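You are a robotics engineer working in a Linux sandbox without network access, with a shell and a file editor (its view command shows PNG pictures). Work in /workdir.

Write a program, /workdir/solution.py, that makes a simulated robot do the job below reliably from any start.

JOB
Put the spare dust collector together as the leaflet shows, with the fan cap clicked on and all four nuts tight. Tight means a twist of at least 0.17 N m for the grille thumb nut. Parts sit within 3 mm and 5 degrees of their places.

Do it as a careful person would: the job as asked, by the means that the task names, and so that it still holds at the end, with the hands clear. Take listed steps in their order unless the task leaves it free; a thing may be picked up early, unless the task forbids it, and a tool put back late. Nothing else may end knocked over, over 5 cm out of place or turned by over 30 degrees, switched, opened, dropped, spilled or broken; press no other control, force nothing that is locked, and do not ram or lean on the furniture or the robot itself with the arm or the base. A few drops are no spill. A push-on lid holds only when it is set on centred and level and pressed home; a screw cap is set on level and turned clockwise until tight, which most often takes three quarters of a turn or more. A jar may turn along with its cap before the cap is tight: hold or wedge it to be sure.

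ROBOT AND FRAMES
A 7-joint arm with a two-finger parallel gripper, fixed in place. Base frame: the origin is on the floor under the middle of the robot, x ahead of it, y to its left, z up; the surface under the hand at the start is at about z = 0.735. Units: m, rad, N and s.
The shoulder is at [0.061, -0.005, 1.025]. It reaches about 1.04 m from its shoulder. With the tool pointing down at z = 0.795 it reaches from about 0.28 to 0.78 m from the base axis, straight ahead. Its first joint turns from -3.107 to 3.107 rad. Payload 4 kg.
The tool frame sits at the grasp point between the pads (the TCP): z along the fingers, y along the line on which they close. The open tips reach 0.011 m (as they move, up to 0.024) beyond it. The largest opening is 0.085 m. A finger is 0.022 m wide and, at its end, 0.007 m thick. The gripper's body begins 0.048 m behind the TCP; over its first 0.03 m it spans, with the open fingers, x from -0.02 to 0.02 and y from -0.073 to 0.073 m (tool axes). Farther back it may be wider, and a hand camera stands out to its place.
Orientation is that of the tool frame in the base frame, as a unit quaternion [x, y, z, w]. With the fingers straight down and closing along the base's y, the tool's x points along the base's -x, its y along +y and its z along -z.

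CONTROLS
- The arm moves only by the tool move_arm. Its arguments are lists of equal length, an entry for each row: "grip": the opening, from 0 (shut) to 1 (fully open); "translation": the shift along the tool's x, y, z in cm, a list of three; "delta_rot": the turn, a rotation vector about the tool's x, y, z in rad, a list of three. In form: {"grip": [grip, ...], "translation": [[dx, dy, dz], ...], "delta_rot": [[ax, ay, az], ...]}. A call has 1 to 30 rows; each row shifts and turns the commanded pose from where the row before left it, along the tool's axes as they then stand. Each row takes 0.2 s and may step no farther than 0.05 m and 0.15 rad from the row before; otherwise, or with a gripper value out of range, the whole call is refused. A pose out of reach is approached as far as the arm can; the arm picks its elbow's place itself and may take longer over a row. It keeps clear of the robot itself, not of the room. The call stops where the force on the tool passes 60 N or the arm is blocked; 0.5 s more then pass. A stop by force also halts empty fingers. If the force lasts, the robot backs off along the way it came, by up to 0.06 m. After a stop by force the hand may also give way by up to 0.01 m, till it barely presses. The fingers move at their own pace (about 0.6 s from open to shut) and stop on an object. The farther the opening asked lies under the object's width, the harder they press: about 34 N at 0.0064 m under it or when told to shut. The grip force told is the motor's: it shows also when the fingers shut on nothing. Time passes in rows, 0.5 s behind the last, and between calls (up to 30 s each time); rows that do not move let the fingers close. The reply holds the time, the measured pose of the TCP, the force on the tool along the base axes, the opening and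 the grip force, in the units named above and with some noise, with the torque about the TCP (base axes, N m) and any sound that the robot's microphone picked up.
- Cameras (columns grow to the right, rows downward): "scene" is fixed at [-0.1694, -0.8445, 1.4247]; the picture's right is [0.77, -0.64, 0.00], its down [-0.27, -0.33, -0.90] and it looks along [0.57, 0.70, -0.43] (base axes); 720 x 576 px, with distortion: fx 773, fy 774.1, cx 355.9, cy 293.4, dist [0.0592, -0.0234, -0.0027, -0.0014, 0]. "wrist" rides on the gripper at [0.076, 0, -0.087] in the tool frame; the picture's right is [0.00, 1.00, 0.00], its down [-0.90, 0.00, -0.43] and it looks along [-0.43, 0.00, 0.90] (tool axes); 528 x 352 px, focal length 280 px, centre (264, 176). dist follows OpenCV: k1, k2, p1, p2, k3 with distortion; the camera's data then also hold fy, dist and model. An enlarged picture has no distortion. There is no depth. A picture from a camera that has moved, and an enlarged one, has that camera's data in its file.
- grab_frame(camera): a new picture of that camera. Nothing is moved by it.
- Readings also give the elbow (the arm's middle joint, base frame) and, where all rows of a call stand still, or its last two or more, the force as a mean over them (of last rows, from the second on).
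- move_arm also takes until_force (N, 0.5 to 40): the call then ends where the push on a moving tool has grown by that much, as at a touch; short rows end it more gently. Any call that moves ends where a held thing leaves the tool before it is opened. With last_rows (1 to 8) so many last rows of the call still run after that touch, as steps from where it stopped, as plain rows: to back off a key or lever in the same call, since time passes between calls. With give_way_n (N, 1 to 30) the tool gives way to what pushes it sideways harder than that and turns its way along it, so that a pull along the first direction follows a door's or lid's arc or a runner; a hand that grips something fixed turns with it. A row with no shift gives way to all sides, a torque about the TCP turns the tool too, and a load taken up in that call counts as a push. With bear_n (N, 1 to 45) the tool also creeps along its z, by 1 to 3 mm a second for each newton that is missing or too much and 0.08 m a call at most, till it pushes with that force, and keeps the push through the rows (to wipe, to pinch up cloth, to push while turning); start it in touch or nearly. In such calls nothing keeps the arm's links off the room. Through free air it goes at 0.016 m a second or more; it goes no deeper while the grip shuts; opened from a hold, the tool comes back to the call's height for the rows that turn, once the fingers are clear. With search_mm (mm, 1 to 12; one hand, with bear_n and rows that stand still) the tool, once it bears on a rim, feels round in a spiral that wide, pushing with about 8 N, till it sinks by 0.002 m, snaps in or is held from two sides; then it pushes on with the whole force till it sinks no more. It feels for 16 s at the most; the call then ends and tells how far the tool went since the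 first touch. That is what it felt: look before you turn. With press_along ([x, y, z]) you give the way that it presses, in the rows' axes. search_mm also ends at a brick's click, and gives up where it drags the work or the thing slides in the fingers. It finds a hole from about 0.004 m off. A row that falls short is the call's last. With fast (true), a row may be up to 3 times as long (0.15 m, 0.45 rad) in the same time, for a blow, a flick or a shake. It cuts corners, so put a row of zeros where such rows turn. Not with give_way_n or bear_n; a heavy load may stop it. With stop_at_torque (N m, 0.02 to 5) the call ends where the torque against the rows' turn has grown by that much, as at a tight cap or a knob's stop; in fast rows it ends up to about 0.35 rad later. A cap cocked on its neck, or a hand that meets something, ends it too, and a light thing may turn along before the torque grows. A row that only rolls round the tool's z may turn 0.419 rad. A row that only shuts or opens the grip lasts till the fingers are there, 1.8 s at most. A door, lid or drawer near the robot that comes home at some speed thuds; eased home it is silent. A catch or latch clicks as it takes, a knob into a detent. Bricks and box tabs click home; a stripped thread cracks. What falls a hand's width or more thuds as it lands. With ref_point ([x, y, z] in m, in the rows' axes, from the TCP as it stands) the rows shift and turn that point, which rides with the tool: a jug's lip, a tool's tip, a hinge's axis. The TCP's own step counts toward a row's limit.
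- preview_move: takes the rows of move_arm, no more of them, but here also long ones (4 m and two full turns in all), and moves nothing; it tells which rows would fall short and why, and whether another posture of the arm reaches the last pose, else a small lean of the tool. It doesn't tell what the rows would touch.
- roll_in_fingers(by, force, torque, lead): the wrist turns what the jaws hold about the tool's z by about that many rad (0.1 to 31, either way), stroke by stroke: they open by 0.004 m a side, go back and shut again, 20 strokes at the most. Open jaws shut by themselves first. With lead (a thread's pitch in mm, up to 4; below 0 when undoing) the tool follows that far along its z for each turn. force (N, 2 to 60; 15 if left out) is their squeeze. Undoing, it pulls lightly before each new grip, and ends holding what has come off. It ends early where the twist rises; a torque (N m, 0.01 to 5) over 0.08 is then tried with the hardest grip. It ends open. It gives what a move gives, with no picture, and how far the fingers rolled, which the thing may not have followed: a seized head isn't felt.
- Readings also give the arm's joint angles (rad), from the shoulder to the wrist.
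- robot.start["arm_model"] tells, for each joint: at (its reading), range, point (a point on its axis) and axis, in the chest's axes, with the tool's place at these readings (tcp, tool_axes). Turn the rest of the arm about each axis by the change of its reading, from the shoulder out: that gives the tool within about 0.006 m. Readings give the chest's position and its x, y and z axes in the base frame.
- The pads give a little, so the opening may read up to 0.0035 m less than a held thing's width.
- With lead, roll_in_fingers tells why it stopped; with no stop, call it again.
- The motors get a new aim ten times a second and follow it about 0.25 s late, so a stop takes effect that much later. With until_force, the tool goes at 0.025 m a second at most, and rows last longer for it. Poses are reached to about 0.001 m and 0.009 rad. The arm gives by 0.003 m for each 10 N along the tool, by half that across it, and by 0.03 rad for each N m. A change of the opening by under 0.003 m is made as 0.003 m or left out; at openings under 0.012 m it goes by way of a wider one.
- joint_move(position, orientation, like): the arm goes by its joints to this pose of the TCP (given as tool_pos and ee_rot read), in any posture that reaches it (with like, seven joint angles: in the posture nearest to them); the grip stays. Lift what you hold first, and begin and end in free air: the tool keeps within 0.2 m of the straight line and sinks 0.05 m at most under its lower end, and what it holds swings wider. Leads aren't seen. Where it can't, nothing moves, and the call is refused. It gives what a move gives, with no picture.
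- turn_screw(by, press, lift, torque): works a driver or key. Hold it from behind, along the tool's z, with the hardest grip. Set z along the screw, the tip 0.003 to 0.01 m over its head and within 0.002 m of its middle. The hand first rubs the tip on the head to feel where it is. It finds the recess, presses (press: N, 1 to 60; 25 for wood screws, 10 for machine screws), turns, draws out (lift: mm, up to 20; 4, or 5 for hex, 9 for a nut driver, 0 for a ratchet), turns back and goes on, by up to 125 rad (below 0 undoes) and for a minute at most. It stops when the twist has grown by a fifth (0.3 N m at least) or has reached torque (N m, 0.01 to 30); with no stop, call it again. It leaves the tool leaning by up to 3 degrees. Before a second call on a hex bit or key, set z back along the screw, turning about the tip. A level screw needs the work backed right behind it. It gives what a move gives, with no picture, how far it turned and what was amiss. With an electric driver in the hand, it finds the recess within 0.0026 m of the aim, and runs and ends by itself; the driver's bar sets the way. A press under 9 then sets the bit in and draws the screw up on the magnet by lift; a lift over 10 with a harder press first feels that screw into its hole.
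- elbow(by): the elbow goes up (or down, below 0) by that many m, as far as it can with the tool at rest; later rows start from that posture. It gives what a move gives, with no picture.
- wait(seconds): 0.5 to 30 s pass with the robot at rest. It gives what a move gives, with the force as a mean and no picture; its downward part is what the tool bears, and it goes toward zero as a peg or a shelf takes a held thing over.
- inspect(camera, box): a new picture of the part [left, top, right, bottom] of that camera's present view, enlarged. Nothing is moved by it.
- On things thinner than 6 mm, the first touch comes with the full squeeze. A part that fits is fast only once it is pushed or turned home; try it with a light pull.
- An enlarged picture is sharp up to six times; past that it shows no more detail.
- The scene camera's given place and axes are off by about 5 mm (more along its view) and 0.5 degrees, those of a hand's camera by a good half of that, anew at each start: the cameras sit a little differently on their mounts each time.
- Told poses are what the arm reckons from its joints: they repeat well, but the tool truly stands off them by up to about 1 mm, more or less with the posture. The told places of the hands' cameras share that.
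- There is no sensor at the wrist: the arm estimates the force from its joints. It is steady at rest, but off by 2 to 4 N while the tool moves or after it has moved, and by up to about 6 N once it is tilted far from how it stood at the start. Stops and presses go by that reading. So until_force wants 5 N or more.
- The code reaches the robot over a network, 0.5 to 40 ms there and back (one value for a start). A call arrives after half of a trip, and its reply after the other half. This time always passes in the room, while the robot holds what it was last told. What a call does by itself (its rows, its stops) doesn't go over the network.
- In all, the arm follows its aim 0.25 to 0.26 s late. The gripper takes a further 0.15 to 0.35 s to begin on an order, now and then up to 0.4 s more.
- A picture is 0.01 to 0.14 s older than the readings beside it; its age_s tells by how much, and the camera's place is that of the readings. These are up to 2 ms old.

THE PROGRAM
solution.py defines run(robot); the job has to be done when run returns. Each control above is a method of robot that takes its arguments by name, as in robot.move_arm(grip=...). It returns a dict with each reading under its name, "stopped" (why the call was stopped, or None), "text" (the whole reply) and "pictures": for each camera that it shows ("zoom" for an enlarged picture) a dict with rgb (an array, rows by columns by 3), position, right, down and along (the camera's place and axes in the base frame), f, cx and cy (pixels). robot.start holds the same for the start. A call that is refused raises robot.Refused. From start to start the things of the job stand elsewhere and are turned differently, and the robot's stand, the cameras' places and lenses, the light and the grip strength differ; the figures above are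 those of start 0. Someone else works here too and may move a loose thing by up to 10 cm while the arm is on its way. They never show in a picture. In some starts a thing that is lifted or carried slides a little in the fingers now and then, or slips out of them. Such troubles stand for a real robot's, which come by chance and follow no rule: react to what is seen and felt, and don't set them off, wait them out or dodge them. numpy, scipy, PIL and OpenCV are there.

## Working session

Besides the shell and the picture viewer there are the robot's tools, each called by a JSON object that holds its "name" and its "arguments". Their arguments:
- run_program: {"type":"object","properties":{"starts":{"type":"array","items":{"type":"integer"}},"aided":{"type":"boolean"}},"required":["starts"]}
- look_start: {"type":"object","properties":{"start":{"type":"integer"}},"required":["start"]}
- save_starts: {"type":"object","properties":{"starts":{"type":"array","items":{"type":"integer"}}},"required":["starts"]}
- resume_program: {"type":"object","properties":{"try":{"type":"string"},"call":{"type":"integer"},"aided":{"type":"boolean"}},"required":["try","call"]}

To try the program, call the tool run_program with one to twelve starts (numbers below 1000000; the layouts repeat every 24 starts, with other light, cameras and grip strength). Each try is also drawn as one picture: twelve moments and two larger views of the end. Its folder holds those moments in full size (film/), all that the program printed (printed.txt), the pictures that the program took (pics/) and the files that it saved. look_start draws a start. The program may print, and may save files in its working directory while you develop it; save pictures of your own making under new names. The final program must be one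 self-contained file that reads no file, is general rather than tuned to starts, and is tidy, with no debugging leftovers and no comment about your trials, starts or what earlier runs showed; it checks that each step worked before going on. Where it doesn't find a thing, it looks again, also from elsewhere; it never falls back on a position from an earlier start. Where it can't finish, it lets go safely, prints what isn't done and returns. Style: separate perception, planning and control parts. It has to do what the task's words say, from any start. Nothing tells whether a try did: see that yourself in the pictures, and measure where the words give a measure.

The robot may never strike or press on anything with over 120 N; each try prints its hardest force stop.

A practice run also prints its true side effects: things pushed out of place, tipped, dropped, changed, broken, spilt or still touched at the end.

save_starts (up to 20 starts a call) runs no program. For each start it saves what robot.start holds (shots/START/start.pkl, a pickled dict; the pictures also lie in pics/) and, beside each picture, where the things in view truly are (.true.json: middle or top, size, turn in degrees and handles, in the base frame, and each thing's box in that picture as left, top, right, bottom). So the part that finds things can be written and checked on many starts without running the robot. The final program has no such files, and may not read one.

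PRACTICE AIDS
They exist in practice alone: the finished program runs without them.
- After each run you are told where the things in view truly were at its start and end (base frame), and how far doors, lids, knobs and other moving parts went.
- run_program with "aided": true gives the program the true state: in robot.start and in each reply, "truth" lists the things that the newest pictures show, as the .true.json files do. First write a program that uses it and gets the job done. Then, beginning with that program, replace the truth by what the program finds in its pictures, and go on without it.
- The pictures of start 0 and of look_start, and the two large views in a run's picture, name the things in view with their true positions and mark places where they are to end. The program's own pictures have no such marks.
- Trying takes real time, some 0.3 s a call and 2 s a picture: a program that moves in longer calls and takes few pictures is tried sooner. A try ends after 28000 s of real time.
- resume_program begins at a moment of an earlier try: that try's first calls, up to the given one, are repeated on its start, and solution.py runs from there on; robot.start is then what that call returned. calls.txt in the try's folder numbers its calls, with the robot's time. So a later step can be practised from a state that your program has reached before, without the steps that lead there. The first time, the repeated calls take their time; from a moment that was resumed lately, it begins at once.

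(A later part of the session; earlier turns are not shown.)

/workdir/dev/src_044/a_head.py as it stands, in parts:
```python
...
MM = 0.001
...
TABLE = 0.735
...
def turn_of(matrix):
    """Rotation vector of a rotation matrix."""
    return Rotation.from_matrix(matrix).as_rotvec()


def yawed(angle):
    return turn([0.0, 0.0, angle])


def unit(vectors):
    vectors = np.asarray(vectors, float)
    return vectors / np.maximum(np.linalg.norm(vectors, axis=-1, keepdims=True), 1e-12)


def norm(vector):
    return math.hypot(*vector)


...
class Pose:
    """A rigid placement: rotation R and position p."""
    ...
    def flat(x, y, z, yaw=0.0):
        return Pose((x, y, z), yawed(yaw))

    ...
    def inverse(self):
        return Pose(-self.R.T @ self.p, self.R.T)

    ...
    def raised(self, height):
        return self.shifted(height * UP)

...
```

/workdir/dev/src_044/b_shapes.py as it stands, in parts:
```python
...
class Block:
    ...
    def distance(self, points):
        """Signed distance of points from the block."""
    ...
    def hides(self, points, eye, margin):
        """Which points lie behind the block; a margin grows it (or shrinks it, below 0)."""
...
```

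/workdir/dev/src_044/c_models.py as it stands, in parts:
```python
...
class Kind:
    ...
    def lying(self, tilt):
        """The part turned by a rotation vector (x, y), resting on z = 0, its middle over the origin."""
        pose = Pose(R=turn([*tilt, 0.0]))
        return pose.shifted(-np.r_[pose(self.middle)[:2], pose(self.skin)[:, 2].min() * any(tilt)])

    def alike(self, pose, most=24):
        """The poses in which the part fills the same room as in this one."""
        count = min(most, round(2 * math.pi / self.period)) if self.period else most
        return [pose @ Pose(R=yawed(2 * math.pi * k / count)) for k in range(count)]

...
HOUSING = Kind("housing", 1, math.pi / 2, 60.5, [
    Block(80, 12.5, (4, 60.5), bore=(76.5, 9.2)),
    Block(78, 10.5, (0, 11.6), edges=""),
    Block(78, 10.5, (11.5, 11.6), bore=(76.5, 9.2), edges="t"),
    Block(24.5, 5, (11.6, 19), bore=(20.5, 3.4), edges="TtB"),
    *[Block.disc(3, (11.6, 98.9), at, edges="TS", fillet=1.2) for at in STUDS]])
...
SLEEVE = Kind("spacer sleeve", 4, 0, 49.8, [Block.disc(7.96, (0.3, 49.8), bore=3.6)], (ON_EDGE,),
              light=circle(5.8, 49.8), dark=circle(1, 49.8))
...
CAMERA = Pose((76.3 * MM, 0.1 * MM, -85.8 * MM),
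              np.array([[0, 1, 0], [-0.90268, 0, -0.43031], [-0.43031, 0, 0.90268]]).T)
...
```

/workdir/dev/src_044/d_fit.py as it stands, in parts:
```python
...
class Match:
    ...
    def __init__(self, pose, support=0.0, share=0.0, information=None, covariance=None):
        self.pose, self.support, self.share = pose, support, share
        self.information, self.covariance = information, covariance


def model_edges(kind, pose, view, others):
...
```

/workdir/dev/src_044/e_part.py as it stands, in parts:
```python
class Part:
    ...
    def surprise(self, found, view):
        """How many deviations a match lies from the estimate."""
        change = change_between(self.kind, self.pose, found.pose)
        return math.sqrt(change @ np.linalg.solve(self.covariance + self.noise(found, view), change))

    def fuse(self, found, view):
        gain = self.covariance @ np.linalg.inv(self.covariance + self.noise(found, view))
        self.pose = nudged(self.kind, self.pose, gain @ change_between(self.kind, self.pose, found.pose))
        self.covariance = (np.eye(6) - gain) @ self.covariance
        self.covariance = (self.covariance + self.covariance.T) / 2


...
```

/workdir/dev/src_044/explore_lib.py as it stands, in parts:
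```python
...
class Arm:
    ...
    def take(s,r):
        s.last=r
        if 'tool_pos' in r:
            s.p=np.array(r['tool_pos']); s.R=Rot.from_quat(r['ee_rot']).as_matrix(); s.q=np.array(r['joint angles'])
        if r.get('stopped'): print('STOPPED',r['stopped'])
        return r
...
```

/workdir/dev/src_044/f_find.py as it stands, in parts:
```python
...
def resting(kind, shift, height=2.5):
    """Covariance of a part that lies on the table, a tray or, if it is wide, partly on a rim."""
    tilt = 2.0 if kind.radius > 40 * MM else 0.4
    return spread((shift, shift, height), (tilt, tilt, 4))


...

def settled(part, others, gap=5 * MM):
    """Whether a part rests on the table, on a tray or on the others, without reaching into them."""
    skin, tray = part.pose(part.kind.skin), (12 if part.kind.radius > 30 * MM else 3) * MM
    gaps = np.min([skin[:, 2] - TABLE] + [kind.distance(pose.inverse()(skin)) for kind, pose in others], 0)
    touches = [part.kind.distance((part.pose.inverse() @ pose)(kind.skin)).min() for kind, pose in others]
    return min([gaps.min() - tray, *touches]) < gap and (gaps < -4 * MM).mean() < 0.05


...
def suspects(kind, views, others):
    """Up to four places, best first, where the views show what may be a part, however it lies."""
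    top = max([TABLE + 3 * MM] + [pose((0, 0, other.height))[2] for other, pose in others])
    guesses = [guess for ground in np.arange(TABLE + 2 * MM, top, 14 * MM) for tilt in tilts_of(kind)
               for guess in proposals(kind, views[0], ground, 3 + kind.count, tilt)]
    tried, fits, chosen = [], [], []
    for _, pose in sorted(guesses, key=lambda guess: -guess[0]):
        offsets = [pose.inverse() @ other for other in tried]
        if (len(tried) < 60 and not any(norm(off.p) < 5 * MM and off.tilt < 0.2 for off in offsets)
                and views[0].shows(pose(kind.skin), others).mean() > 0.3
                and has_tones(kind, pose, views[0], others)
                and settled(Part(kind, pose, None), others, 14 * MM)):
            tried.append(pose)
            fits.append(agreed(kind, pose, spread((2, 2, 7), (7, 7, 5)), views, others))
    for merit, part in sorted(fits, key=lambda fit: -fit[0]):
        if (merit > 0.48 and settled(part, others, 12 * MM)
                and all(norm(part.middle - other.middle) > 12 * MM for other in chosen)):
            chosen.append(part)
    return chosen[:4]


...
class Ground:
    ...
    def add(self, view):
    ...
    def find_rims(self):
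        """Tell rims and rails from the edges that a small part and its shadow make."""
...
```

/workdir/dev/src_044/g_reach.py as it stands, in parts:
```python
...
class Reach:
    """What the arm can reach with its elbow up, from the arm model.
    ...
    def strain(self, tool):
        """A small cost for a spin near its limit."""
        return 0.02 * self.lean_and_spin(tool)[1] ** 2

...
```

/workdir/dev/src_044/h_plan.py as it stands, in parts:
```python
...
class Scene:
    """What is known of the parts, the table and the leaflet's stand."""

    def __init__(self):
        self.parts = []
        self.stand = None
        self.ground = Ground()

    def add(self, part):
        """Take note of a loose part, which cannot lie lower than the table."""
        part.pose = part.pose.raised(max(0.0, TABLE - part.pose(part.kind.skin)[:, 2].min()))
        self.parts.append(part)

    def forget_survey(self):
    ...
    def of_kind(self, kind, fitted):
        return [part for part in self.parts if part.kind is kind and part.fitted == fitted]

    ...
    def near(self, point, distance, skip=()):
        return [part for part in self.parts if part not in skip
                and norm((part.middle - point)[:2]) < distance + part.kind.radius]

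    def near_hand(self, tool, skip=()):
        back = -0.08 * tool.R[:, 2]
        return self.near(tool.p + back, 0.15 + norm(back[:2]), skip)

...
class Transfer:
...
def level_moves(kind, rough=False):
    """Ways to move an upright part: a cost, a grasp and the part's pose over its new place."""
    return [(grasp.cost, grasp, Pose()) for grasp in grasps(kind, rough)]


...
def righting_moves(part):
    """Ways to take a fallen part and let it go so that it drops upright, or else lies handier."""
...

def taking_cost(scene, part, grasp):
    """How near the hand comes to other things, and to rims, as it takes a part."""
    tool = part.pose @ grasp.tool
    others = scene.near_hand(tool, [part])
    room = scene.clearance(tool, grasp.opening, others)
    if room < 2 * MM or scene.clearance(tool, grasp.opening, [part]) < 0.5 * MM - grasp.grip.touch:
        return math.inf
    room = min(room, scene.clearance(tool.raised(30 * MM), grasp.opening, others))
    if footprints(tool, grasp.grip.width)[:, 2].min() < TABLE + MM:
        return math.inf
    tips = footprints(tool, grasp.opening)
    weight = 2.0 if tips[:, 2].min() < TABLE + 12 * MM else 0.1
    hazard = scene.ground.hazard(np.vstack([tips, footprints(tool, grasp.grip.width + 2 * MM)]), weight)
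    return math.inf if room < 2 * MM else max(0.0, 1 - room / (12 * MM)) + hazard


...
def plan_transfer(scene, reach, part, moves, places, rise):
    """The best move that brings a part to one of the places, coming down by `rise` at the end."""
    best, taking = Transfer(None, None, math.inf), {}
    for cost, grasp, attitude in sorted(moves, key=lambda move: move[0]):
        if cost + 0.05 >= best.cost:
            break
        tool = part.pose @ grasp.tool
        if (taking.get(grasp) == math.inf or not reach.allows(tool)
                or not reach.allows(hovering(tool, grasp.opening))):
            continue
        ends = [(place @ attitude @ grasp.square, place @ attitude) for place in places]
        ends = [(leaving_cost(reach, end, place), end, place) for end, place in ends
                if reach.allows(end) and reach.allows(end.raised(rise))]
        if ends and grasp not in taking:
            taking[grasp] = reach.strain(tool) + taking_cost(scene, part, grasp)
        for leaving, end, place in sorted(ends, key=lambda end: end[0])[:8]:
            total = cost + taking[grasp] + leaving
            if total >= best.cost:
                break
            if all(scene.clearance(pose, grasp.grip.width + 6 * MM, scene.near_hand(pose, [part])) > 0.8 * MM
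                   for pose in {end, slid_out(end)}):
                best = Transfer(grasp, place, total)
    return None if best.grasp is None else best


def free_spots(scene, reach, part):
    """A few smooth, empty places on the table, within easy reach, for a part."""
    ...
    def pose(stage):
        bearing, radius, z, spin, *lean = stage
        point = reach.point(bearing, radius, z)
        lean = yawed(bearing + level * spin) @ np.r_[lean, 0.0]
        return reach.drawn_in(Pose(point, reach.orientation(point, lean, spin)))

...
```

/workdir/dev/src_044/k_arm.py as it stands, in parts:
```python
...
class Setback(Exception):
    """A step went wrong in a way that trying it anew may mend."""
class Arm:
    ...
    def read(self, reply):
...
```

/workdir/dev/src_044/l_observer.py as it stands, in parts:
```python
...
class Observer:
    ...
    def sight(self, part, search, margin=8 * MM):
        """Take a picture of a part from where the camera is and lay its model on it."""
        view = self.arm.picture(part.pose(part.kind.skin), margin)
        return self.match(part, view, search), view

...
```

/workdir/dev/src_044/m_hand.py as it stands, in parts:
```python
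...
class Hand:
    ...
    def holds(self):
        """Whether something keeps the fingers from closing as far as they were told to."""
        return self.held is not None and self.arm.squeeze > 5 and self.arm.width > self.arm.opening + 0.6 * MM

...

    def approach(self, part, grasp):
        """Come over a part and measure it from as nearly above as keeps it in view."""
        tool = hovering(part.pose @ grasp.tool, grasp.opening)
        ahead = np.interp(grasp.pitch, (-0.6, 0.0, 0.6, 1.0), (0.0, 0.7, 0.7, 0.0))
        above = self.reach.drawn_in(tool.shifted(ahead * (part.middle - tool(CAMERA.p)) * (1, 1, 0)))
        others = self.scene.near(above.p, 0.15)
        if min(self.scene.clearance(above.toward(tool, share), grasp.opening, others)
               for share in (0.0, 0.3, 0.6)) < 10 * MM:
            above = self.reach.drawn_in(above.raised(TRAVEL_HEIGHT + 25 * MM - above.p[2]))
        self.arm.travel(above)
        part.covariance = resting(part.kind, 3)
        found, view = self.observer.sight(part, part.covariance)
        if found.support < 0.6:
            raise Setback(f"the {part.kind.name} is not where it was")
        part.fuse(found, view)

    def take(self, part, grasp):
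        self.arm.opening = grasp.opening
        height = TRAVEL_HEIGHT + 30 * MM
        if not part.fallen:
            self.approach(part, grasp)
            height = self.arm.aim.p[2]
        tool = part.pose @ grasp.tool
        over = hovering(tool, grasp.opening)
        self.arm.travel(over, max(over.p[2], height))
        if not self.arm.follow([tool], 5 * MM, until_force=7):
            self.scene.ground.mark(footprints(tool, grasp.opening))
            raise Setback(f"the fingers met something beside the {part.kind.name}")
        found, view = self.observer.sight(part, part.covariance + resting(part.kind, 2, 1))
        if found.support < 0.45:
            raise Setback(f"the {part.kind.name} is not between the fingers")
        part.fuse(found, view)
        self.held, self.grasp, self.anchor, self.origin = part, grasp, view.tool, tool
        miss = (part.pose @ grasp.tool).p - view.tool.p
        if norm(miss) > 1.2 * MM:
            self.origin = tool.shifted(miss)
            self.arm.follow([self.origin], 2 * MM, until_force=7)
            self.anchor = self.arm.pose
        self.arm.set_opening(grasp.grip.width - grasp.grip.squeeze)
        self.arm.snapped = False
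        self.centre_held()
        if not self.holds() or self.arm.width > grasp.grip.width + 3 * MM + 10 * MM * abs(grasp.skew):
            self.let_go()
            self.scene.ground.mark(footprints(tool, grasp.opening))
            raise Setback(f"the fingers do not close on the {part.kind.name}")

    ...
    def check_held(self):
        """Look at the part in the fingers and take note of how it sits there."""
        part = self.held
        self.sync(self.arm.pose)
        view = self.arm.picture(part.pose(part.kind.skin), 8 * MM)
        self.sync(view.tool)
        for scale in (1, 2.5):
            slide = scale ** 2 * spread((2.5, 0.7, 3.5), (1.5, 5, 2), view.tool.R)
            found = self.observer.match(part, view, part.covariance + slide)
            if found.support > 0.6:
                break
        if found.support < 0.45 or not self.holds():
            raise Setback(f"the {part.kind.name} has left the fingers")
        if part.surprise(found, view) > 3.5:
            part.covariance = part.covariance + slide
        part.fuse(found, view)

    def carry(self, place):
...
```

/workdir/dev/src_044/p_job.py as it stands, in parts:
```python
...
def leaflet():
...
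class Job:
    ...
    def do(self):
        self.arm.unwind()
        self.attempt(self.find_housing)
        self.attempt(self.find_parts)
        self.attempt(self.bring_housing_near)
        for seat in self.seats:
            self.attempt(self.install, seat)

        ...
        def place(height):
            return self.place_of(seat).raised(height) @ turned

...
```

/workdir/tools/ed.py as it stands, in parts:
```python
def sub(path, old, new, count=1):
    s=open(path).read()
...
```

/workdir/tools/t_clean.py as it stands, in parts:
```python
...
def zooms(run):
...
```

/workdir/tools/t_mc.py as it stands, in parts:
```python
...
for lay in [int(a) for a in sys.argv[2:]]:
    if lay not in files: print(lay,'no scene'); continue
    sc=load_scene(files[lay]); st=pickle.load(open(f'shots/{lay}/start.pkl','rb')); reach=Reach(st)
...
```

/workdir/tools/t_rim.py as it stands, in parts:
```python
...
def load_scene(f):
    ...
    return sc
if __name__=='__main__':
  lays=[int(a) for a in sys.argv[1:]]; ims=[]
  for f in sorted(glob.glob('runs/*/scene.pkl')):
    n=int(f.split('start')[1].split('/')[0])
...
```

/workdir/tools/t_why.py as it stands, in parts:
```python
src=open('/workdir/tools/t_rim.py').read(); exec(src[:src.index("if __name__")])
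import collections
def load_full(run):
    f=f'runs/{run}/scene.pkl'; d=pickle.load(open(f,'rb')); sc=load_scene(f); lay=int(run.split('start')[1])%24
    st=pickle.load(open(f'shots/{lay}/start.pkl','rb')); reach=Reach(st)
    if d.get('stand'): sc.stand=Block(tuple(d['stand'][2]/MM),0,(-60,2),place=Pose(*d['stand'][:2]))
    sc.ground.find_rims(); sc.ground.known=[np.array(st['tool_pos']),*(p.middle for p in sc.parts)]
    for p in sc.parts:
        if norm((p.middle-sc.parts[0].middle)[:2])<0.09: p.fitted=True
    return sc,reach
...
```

```bash
cd /workdir && python3 - <<'EOF'
exec(open('tools/ed.py').read())
sub('src/d_fit.py','''        self.information, self.covariance = information, covariance
''','''        self.information, self.covariance = information, covariance
        self.hidden = share < 0.25
''')
p='src/m_hand.py'
sub(p,'''    def approach(self, part, grasp):
''','''    def measure(self, part, search, least):
        """Measure a part that is to be taken, unless other things hide it. Returns the view."""
        found, view = self.observer.sight(part, search)
        if found.support >= least:
            part.fuse(found, view)
        elif not found.hidden:
            raise Setback(f"the {part.kind.name} is not where it was")
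        return view

    def approach(self, part, grasp):
''')
sub(p,'''        found, view = self.observer.sight(part, part.covariance)
        if found.support < 0.6:
            raise Setback(f"the {part.kind.name} is not where it was")
        part.fuse(found, view)
''','''        self.measure(part, part.covariance, 0.6)
''')
sub(p,'''        found, view = self.observer.sight(part, part.covariance + resting(part.kind, 2, 1))
        if found.support < 0.45:
            raise Setback(f"the {part.kind.name} is not between the fingers")
        part.fuse(found, view)
''','''        view = self.measure(part, part.covariance + resting(part.kind, 2, 1), 0.45)
''')
sub(p,'''        self.arm.opening = grasp.opening
        height = TRAVEL''','''        self.scene.takes.append(part.pose @ grasp.tool)
        self.arm.opening = grasp.opening
        height = TRAVEL''')
sub(p,'''        if found.support < 0.45 or not self.holds():
            raise Setback(f"the {part.kind.name} has left the fingers")
        if part.surprise(found, view) > 3.5:
            part.covariance = part.covariance + slide
        part.fuse(found, view)
''','''        seen = found.support >= 0.45
        if not (seen or found.hidden) or not self.holds():
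            raise Setback(f"the {part.kind.name} has left the fingers")
        if not seen or part.surprise(found, view) > 3.5:
            part.covariance = part.covariance + slide
        if seen:
            part.fuse(found, view)
''')
p='src/h_plan.py'
sub(p,'''    """What is known of the parts, the table and the leaflet's stand."""

    def __init__(self):
        self.parts = []
''','''    """What is known of the parts, the table and the leaflet's stand; `takes` lists the tool poses tried."""

    def __init__(self):
        self.parts, self.takes = [], []
''')
sub(p,'''def taking_cost(scene, part, grasp):
    """How near the hand comes to other things, and to rims, as it takes a part."""
''','''def doubt(scene, part, tool):
    """A cost for a tool pose that was tried before, or from which other things hide the part."""
    points, eye = part.pose(part.kind.core), tool(CAMERA.p)
    hidden = np.zeros(len(points), bool)
    for other in scene.near_hand(tool, [part]):
        local = other.pose.inverse()
        hidden |= other.kind.hides(local(points), local(eye), 0.0)
    offsets = [tool.inverse() @ earlier for earlier in scene.takes]
    tries = sum(norm(offset.p) < 15 * MM and norm(turn_of(offset.R)) < 0.6 for offset in offsets)
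    return 0.6 * hidden.mean() + 0.2 * tries ** 2


def taking_cost(scene, part, grasp):
    """How near the hand comes to other things, and to rims, as it takes a part."""
''')
sub(p,'''            taking[grasp] = reach.strain(tool) + taking_cost(scene, part, grasp)
''','''            taking[grasp] = reach.strain(tool) + taking_cost(scene, part, grasp) + doubt(scene, part, tool)
''')
p='src/f_find.py'
sub(p,'def settled(part, others, gap=5 * MM):','def settled(part, others, gap=5 * MM, overlap=4 * MM):')
sub(p,'(gaps < -4 * MM).mean()','(gaps < -overlap).mean()')
sub(p,'settled(part, others, 12 * MM)','settled(part, others, 12 * MM, 8 * MM)')
EOF
grep -n "information" src/*.py | head; cat tools/t_rim.py | head -20
cat > tools/t_near.py <<'EOF'
src=open('/workdir/tools/t_rim.py').read(); exec(src[:src.index("if __name__")])
files={}
for f in sorted(glob.glob('runs/04[234]*/scene.pkl')):
    if open(f.replace('scene.pkl','log.txt')).read().count('find_parts')==1: files[int(f.split('start')[1].split('/')[0])%24]=f
rng=np.random.default_rng(int(sys.argv[1]))
for lay in [int(a) for a in sys.argv[2:]]:
    if lay not in files: print(lay,'no scene',sorted(files)); continue
    sc=load_scene(files[lay]); st=pickle.load(open(f'shots/{lay}/start.pkl','rb')); reach=Reach(st)
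    sc.ground.find_rims(); sc.ground.known=[np.array(st['tool_pos']),*(p.middle for p in sc.parts)]
    seen=set(); H=sc.of_kind(HOUSING,True)[0]
    for seat in leaflet():
        kind=seat.kind; part=sc.of_kind(kind,False)[0]; place=sc.of_kind(seat.base,True)[0].pose@seat.at
        if kind not in seen and len(kind.tilts)>1:
            seen.add(kind); home=part.pose; out=[]
            for tilt in kind.tilts[:1]+tuple(t for t in kind.tilts[1:] if kind is SLEEVE):
              for gap in (1,8):
                way=yawed(rng.uniform(-0.5,0.5))@unit((home.p-H.pose.p)*(1,1,0)); yaw=rng.uniform(0,6.3)
                for d in np.arange(0.2,0.08,-0.001):
                    part.pose=Pose.flat(*(H.pose.p+d*way)[:2],TABLE,yaw)@kind.lying(tilt)
                    if HOUSING.distance(H.pose.inverse()(part.pose(kind.skin))).min()<gap*MM: break
                if any(o.kind.distance(o.pose.inverse()(part.pose(kind.skin))).min()<3*MM for o in sc.near(part.middle,0.06,[part]) if not o.fitted): continue
                t0=time.time(); T=None; how='direct'
                if not part.fallen: T=plan_transfer(sc,reach,part,level_moves(kind),kind.alike(place.raised(seat.short),12),seat.rise-seat.short)
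                if T is None:
                    how='fetch'; T=plan_transfer(sc,reach,part,righting_moves(part) if part.fallen else level_moves(kind,True),[Pose.flat(*spot,k*math.pi/6) for spot in free_spots(sc,reach,part) for k in range(12)],0.06)
                out.append(f't{kind.tilts.index(tilt)}g{gap}:'+(f'{how} p{math.degrees(T.grasp.pitch):.0f} h{doubt(sc,part,part.pose@T.grasp.tool):.1f}' if T else 'NONE')+f' {time.time()-t0:.0f}s;')
            print(lay,kind.name,' '.join(out),flush=True)
        part.pose,part.fitted=place,True
EOF
export OMP_NUM_THREADS=1 OPENBLAS_NUM_THREADS=1; (timeout 560 python3 tools/t_near.py 1 0 8 13 15 > /tmp/f1.txt 2>&1 &) ; timeout 560 python3 tools/t_near.py 2 10 5 14 21 > /tmp/f2.txt 2>&1; cat /tmp/f1.txt /tmp/f2.txt
```

```text
src/d_fit.py:143:    def __init__(self, pose, support=0.0, share=0.0, information=None, covariance=None):
src/d_fit.py:145:        self.information, self.covariance = information, covariance
src/d_fit.py:209:            information = slope.T @ (slope * weights[:, None])
src/d_fit.py:211:            pose = nudged(kind, pose, np.linalg.solve(information + prior, pull))
src/d_fit.py:213:    return Match(pose, support, share, information, np.linalg.inv(information + prior))
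exec(open('/workdir/tools/dev.py').read())
KN={k.name:k for k in KINDS}
def load_scene(f):
    d=pickle.load(open(f,'rb')); sc=Scene(); sc.ground.map=d['ground']
    sc.parts=[Part(KN[n],Pose(p,R),spread(1,1)) for n,p,R in d['parts']]; sc.parts[0].fitted=True
    return sc
if __name__=='__main__':
  lays=[int(a) for a in sys.argv[1:]]; ims=[]
  for f in sorted(glob.glob('runs/*/scene.pkl')):
    n=int(f.split('start')[1].split('/')[0])
    if n%24 not in lays: continue
    sc=load_scene(f); reach=Reach(pickle.load(open(f'shots/{n%24}/start.pkl','rb')))
    if sc.ground.map.shape!=(1000,550) or not sc.of_kind(CAP,False): continue
    cap=sc.of_kind(CAP,False)[0]; t0=time.time(); sc.ground.find_rims(); print('%.1fs'%(time.time()-t0),end=' ')
    r,c=sc.ground.cells(cap.middle); im=sc.ground.map[r-22:r+22,c-22:c+22]
    im=cv2.cvtColor(cv2.resize((255-np.minimum(im,2)*35-170*np.minimum(1,sc.ground.rims[r-22:r+22,c-22:c+22])).astype(np.uint8),None,fx=8,fy=8,interpolation=0),cv2.COLOR_GRAY2BGR)
    rows=[]
    for cost,g,_ in level_moves(CAP):
        tool=cap.pose@g.tool
        if cost<0.45 and reach.allows(tool): rows.append((cost+taking_cost(sc,cap,g)+reach.strain(tool),cost,g,tool))
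0 motor t0g1:fetch p-4 h0.0 6s; t0g8:direct p12 h0.0 1s;
0 fan wheel t0g8:direct p0 h0.0 0s;
0 fan cap t0g1:NONE 23s; t0g8:direct p-12 h0.0 8s;
0 spacer sleeve t0g1:NONE 17s; t0g8:direct p0 h0.0 5s; t1g1:NONE 2s; t1g8:fetch p-28 h0.0 3s;
0 filter t0g1:NONE 4s;
0 thumb nut t0g1:fetch p60 h0.0 16s; t0g8:direct p-12 h0.0 6s;
0 wrist rest t0g1:NONE 8s; t0g8:NONE 5s;
8 motor t0g1:direct p-6 h0.0 1s; t0g8:fetch p0 h0.0 2s;
8 fan wheel t0g1:direct p6 h0.0 2s; t0g8:direct p0 h0.0 0s;
8 fan cap t0g1:NONE 23s; t0g8:direct p-12 h0.0 6s;
8 spacer sleeve t0g1:NONE 17s; t0g8:direct p0 h0.0 5s; t1g1:NONE 2s; t1g8:fetch p-15 h0.0 2s;
8 filter t0g1:NONE 9s; t0g8:direct p0 h0.0 1s;
8 thumb nut t0g1:NONE 17s; t0g8:direct p-12 h0.0 6s;
8 wrist rest t0g1:direct p-4 h0.0 1s; t0g8:direct p-2 h0.0 0s;
13 motor t0g1:direct p0 h0.0 1s; t0g8:fetch p0 h0.0 2s;
13 fan wheel t0g1:direct p0 h0.0 0s;
13 fan cap t0g1:direct p-6 h0.0 9s; t0g8:direct p-4 h0.0 10s;
13 spacer sleeve t0g1:NONE 15s; t0g8:direct p0 h0.0 4s; t1g1:fetch p-15 h0.0 2s; t1g8:fetch p-15 h0.0 2s;
13 filter t0g1:direct p18 h0.0 1s; t0g8:fetch p-18 h0.0 11s;
13 thumb nut t0g1:NONE 18s; t0g8:direct p21 h0.4 6s;
13 wrist rest t0g1:NONE 6s; t0g8:NONE 12s;
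15 motor t0g1:direct p-6 h0.0 1s; t0g8:direct p21 h0.0 1s;
15 fan wheel t0g1:direct p0 h0.0 7s; t0g8:direct p0 h0.0 8s;
15 fan cap t0g1:NONE 27s; t0g8:direct p-6 h0.0 9s;
15 spacer sleeve t0g1:direct p0 h0.0 6s; t0g8:direct p0 h0.0 4s; t1g1:NONE 3s; t1g8:fetch p-28 h0.0 1s;
15 filter t0g1:NONE 8s; t0g8:fetch p-12 h0.0 8s;
10 motor t0g1:fetch p-2 h0.0 4s; t0g8:direct p-4 h0.0 0s;
10 fan wheel t0g1:direct p0 h0.0 0s; t0g8:direct p0 h0.0 0s;
10 fan cap t0g1:direct p-6 h0.0 8s; t0g8:NONE 23s;
10 spacer sleeve t0g1:NONE 17s; t0g8:direct p0 h0.0 5s; t1g1:NONE 2s; t1g8:fetch p-15 h0.0 1s;
10 filter t0g8:fetch p-12 h0.0 5s;
10 thumb nut t0g1:direct p-15 h0.0 6s; t0g8:direct p-12 h0.0 6s;
10 wrist rest t0g1:direct p-4 h0.0 0s; t0g8:NONE 15s;
5 motor t0g1:fetch p6 h0.3 5s; t0g8:direct p15 h0.0 1s;
5 fan wheel t0g1:direct p0 h0.0 6s; t0g8:direct p0 h0.0 1s;
5 fan cap t0g1:NONE 24s; t0g8:direct p-12 h0.0 8s;
5 spacer sleeve t0g1:direct p0 h0.0 5s; t0g8:direct p0 h0.0 5s; t1g1:fetch p-38 h0.0 1s; t1g8:fetch p62 h0.0 1s;
5 filter t0g1:NONE 5s; t0g8:direct p0 h0.0 1s;
5 thumb nut t0g1:NONE 18s; t0g8:fetch p60 h0.0 14s;
5 wrist rest t0g1:fetch p-2 h0.0 2s; t0g8:fetch p-9 h0.0 6s;
14 motor t0g1:fetch p-4 h0.0 6s; t0g8:direct p15 h0.0 1s;
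14 fan wheel t0g1:direct p0 h0.0 7s; t0g8:direct p21 h0.0 7s;
14 fan cap t0g1:direct p-4 h0.0 8s; t0g8:direct p-6 h0.0 9s;
14 spacer sleeve t0g1:direct p0 h0.0 5s; t0g8:direct p0 h0.0 4s; t1g1:fetch p55 h0.0 3s; t1g8:NONE 2s;
14 filter t0g1:direct p12 h0.0 0s; t0g8:direct p0 h0.0 1s;
14 thumb nut t0g1:fetch p60 h0.0 18s; t0g8:direct p-15 h0.0 6s;
14 wrist rest t0g1:direct p-2 h0.0 0s; t0g8:NONE 18s;
21 motor t0g1:direct p12 h0.0 1s; t0g8:direct p-4 h0.0 1s;
21 fan wheel t0g1:direct p0 h0.0 0s; t0g8:direct p0 h0.0 0s;
21 fan cap t0g1:NONE 28s; t0g8:direct p-12 h0.0 9s;
21 spacer sleeve t0g1:direct p0 h0.0 6s; t0g8:direct p0 h0.0 6s; t1g1:fetch p-15 h0.0 3s; t1g8:fetch p-15 h0.0 2s;
21 filter t0g8:direct p6 h0.0 1s;
21 thumb nut t0g1:NONE 18s; t0g8:direct p-12 h0.0 7s;
21 wrist rest t0g1:fetch p55 h0.0 10s; t0g8:fetch p-9 h0.0 5s;
```

```bash
cd /workdir && ls && ls src dev tools && md5sum solution.py dev/final_045.py && diff -r dev/src_044 src; cat tools/build.sh
```

```text
__pycache__
dev
pics
runs
shots
solution.py
src
start0
tools
view
dev:
collect.py
collect2.py
collect3.py
debug.py
dropmany.py
drops.py
dropsmall.py
dropwide.py
final_034.py
final_045.py
flipnut.py
glare.py
phys1.py
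phys2.py
phys3.py
sideways.py
src_023
src_024
src_029
src_031
src_034
src_035
src_037
src_038
src_042
src_044
stale.py
upset.py
watch.py

src:
a_head.py
b_shapes.py
c_models.py
d_fit.py
e_part.py
explore_lib.py
f_find.py
g_reach.py
h_plan.py
k_arm.py
l_observer.py
m_hand.py
p_job.py

tools:
build.sh
cal19.npy
dev.py
dims.json
ed.py
fitdims.py
log.sh
mont.py
show.py
t_96.py
t_cal.py
t_clean.py
t_close.py
t_closefit.py
t_crook.py
t_dbg.py
t_det.py
t_fanfit.py
t_inside.py
t_lay.py
t_loc.py
t_loc0.py
t_map.py
t_margin.py
t_mc.py
t_mount.py
t_near.py
t_neg.py
t_ov.py
t_plan.py
t_right.py
t_rim.py
t_rim2.py
t_show.py
t_stuck.py
t_sus.py
t_top.py
t_wall.py
t_why.py
bceb745d6cd4b2353c3c54d8762c7a3a  solution.py
bceb745d6cd4b2353c3c54d8762c7a3a  dev/final_045.py
diff -r dev/src_044/d_fit.py src/d_fit.py
145a146
>         self.hidden = share < 0.25
diff -r dev/src_044/f_find.py src/f_find.py
141c141
< def settled(part, others, gap=5 * MM):
---
> def settled(part, others, gap=5 * MM, overlap=4 * MM):
146c146
<     return min([gaps.min() - tray, *touches]) < gap and (gaps < -4 * MM).mean() < 0.05
---
>     return min([gaps.min() - tray, *touches]) < gap and (gaps < -overlap).mean() < 0.05
178c178
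<         if (merit > 0.48 and settled(part, others, 12 * MM)
---
>         if (merit > 0.48 and settled(part, others, 12 * MM, 8 * MM)
diff -r dev/src_044/h_plan.py src/h_plan.py
9c9
<     """What is known of the parts, the table and the leaflet's stand."""
---
>     """What is known of the parts, the table and the leaflet's stand; `takes` lists the tool poses tried."""
12c12
<         self.parts = []
---
>         self.parts, self.takes = [], []
223a224,235
> def doubt(scene, part, tool):
>     """A cost for a tool pose that was tried before, or from which other things hide the part."""
>     points, eye = part.pose(part.kind.core), tool(CAMERA.p)
>     hidden = np.zeros(len(points), bool)
>     for other in scene.near_hand(tool, [part]):
>         local = other.pose.inverse()
>         hidden |= other.kind.hides(local(points), local(eye), 0.0)
>     offsets = [tool.inverse() @ earlier for earlier in scene.takes]
>     tries = sum(norm(offset.p) < 15 * MM and norm(turn_of(offset.R)) < 0.6 for offset in offsets)
>     return 0.6 * hidden.mean() + 0.2 * tries ** 2
> 
> 
260c272
<             taking[grasp] = reach.strain(tool) + taking_cost(scene, part, grasp)
---
>             taking[grasp] = reach.strain(tool) + taking_cost(scene, part, grasp) + doubt(scene, part, tool)
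diff -r dev/src_044/m_hand.py src/m_hand.py
27a28,36
>     def measure(self, part, search, least):
>         """Measure a part that is to be taken, unless other things hide it. Returns the view."""
>         found, view = self.observer.sight(part, search)
>         if found.support >= least:
>             part.fuse(found, view)
>         elif not found.hidden:
>             raise Setback(f"the {part.kind.name} is not where it was")
>         return view
> 
39,42c48
<         found, view = self.observer.sight(part, part.covariance)
<         if found.support < 0.6:
<             raise Setback(f"the {part.kind.name} is not where it was")
<         part.fuse(found, view)
---
>         self.measure(part, part.covariance, 0.6)
44a51
>         self.scene.takes.append(part.pose @ grasp.tool)
56,59c63
<         found, view = self.observer.sight(part, part.covariance + resting(part.kind, 2, 1))
<         if found.support < 0.45:
<             raise Setback(f"the {part.kind.name} is not between the fingers")
<         part.fuse(found, view)
---
>         view = self.measure(part, part.covariance + resting(part.kind, 2, 1), 0.45)
99c103,104
<         if found.support < 0.45 or not self.holds():
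---
>         seen = found.support >= 0.45
>         if not (seen or found.hidden) or not self.holds():
101c106
<         if part.surprise(found, view) > 3.5:
---
>         if not seen or part.surprise(found, view) > 3.5:
103c108,109
<         part.fuse(found, view)
---
>         if seen:
>             part.fuse(found, view)
#!/bin/bash
# usage: build.sh [extra dev file]
cd /workdir; cat src/[a-y]_*.py "$@" > solution.py; python3 -m py_compile solution.py && wc -l solution.py
```

```bash
cd /workdir; wc -l src/*
```

```text
   101 src/a_head.py
   184 src/b_shapes.py
   173 src/c_models.py
   213 src/d_fit.py
    58 src/e_part.py
    62 src/explore_lib.py
   320 src/f_find.py
    92 src/g_reach.py
   401 src/h_plan.py
   130 src/k_arm.py
   186 src/l_observer.py
   219 src/m_hand.py
   330 src/p_job.py
  2469 total
```

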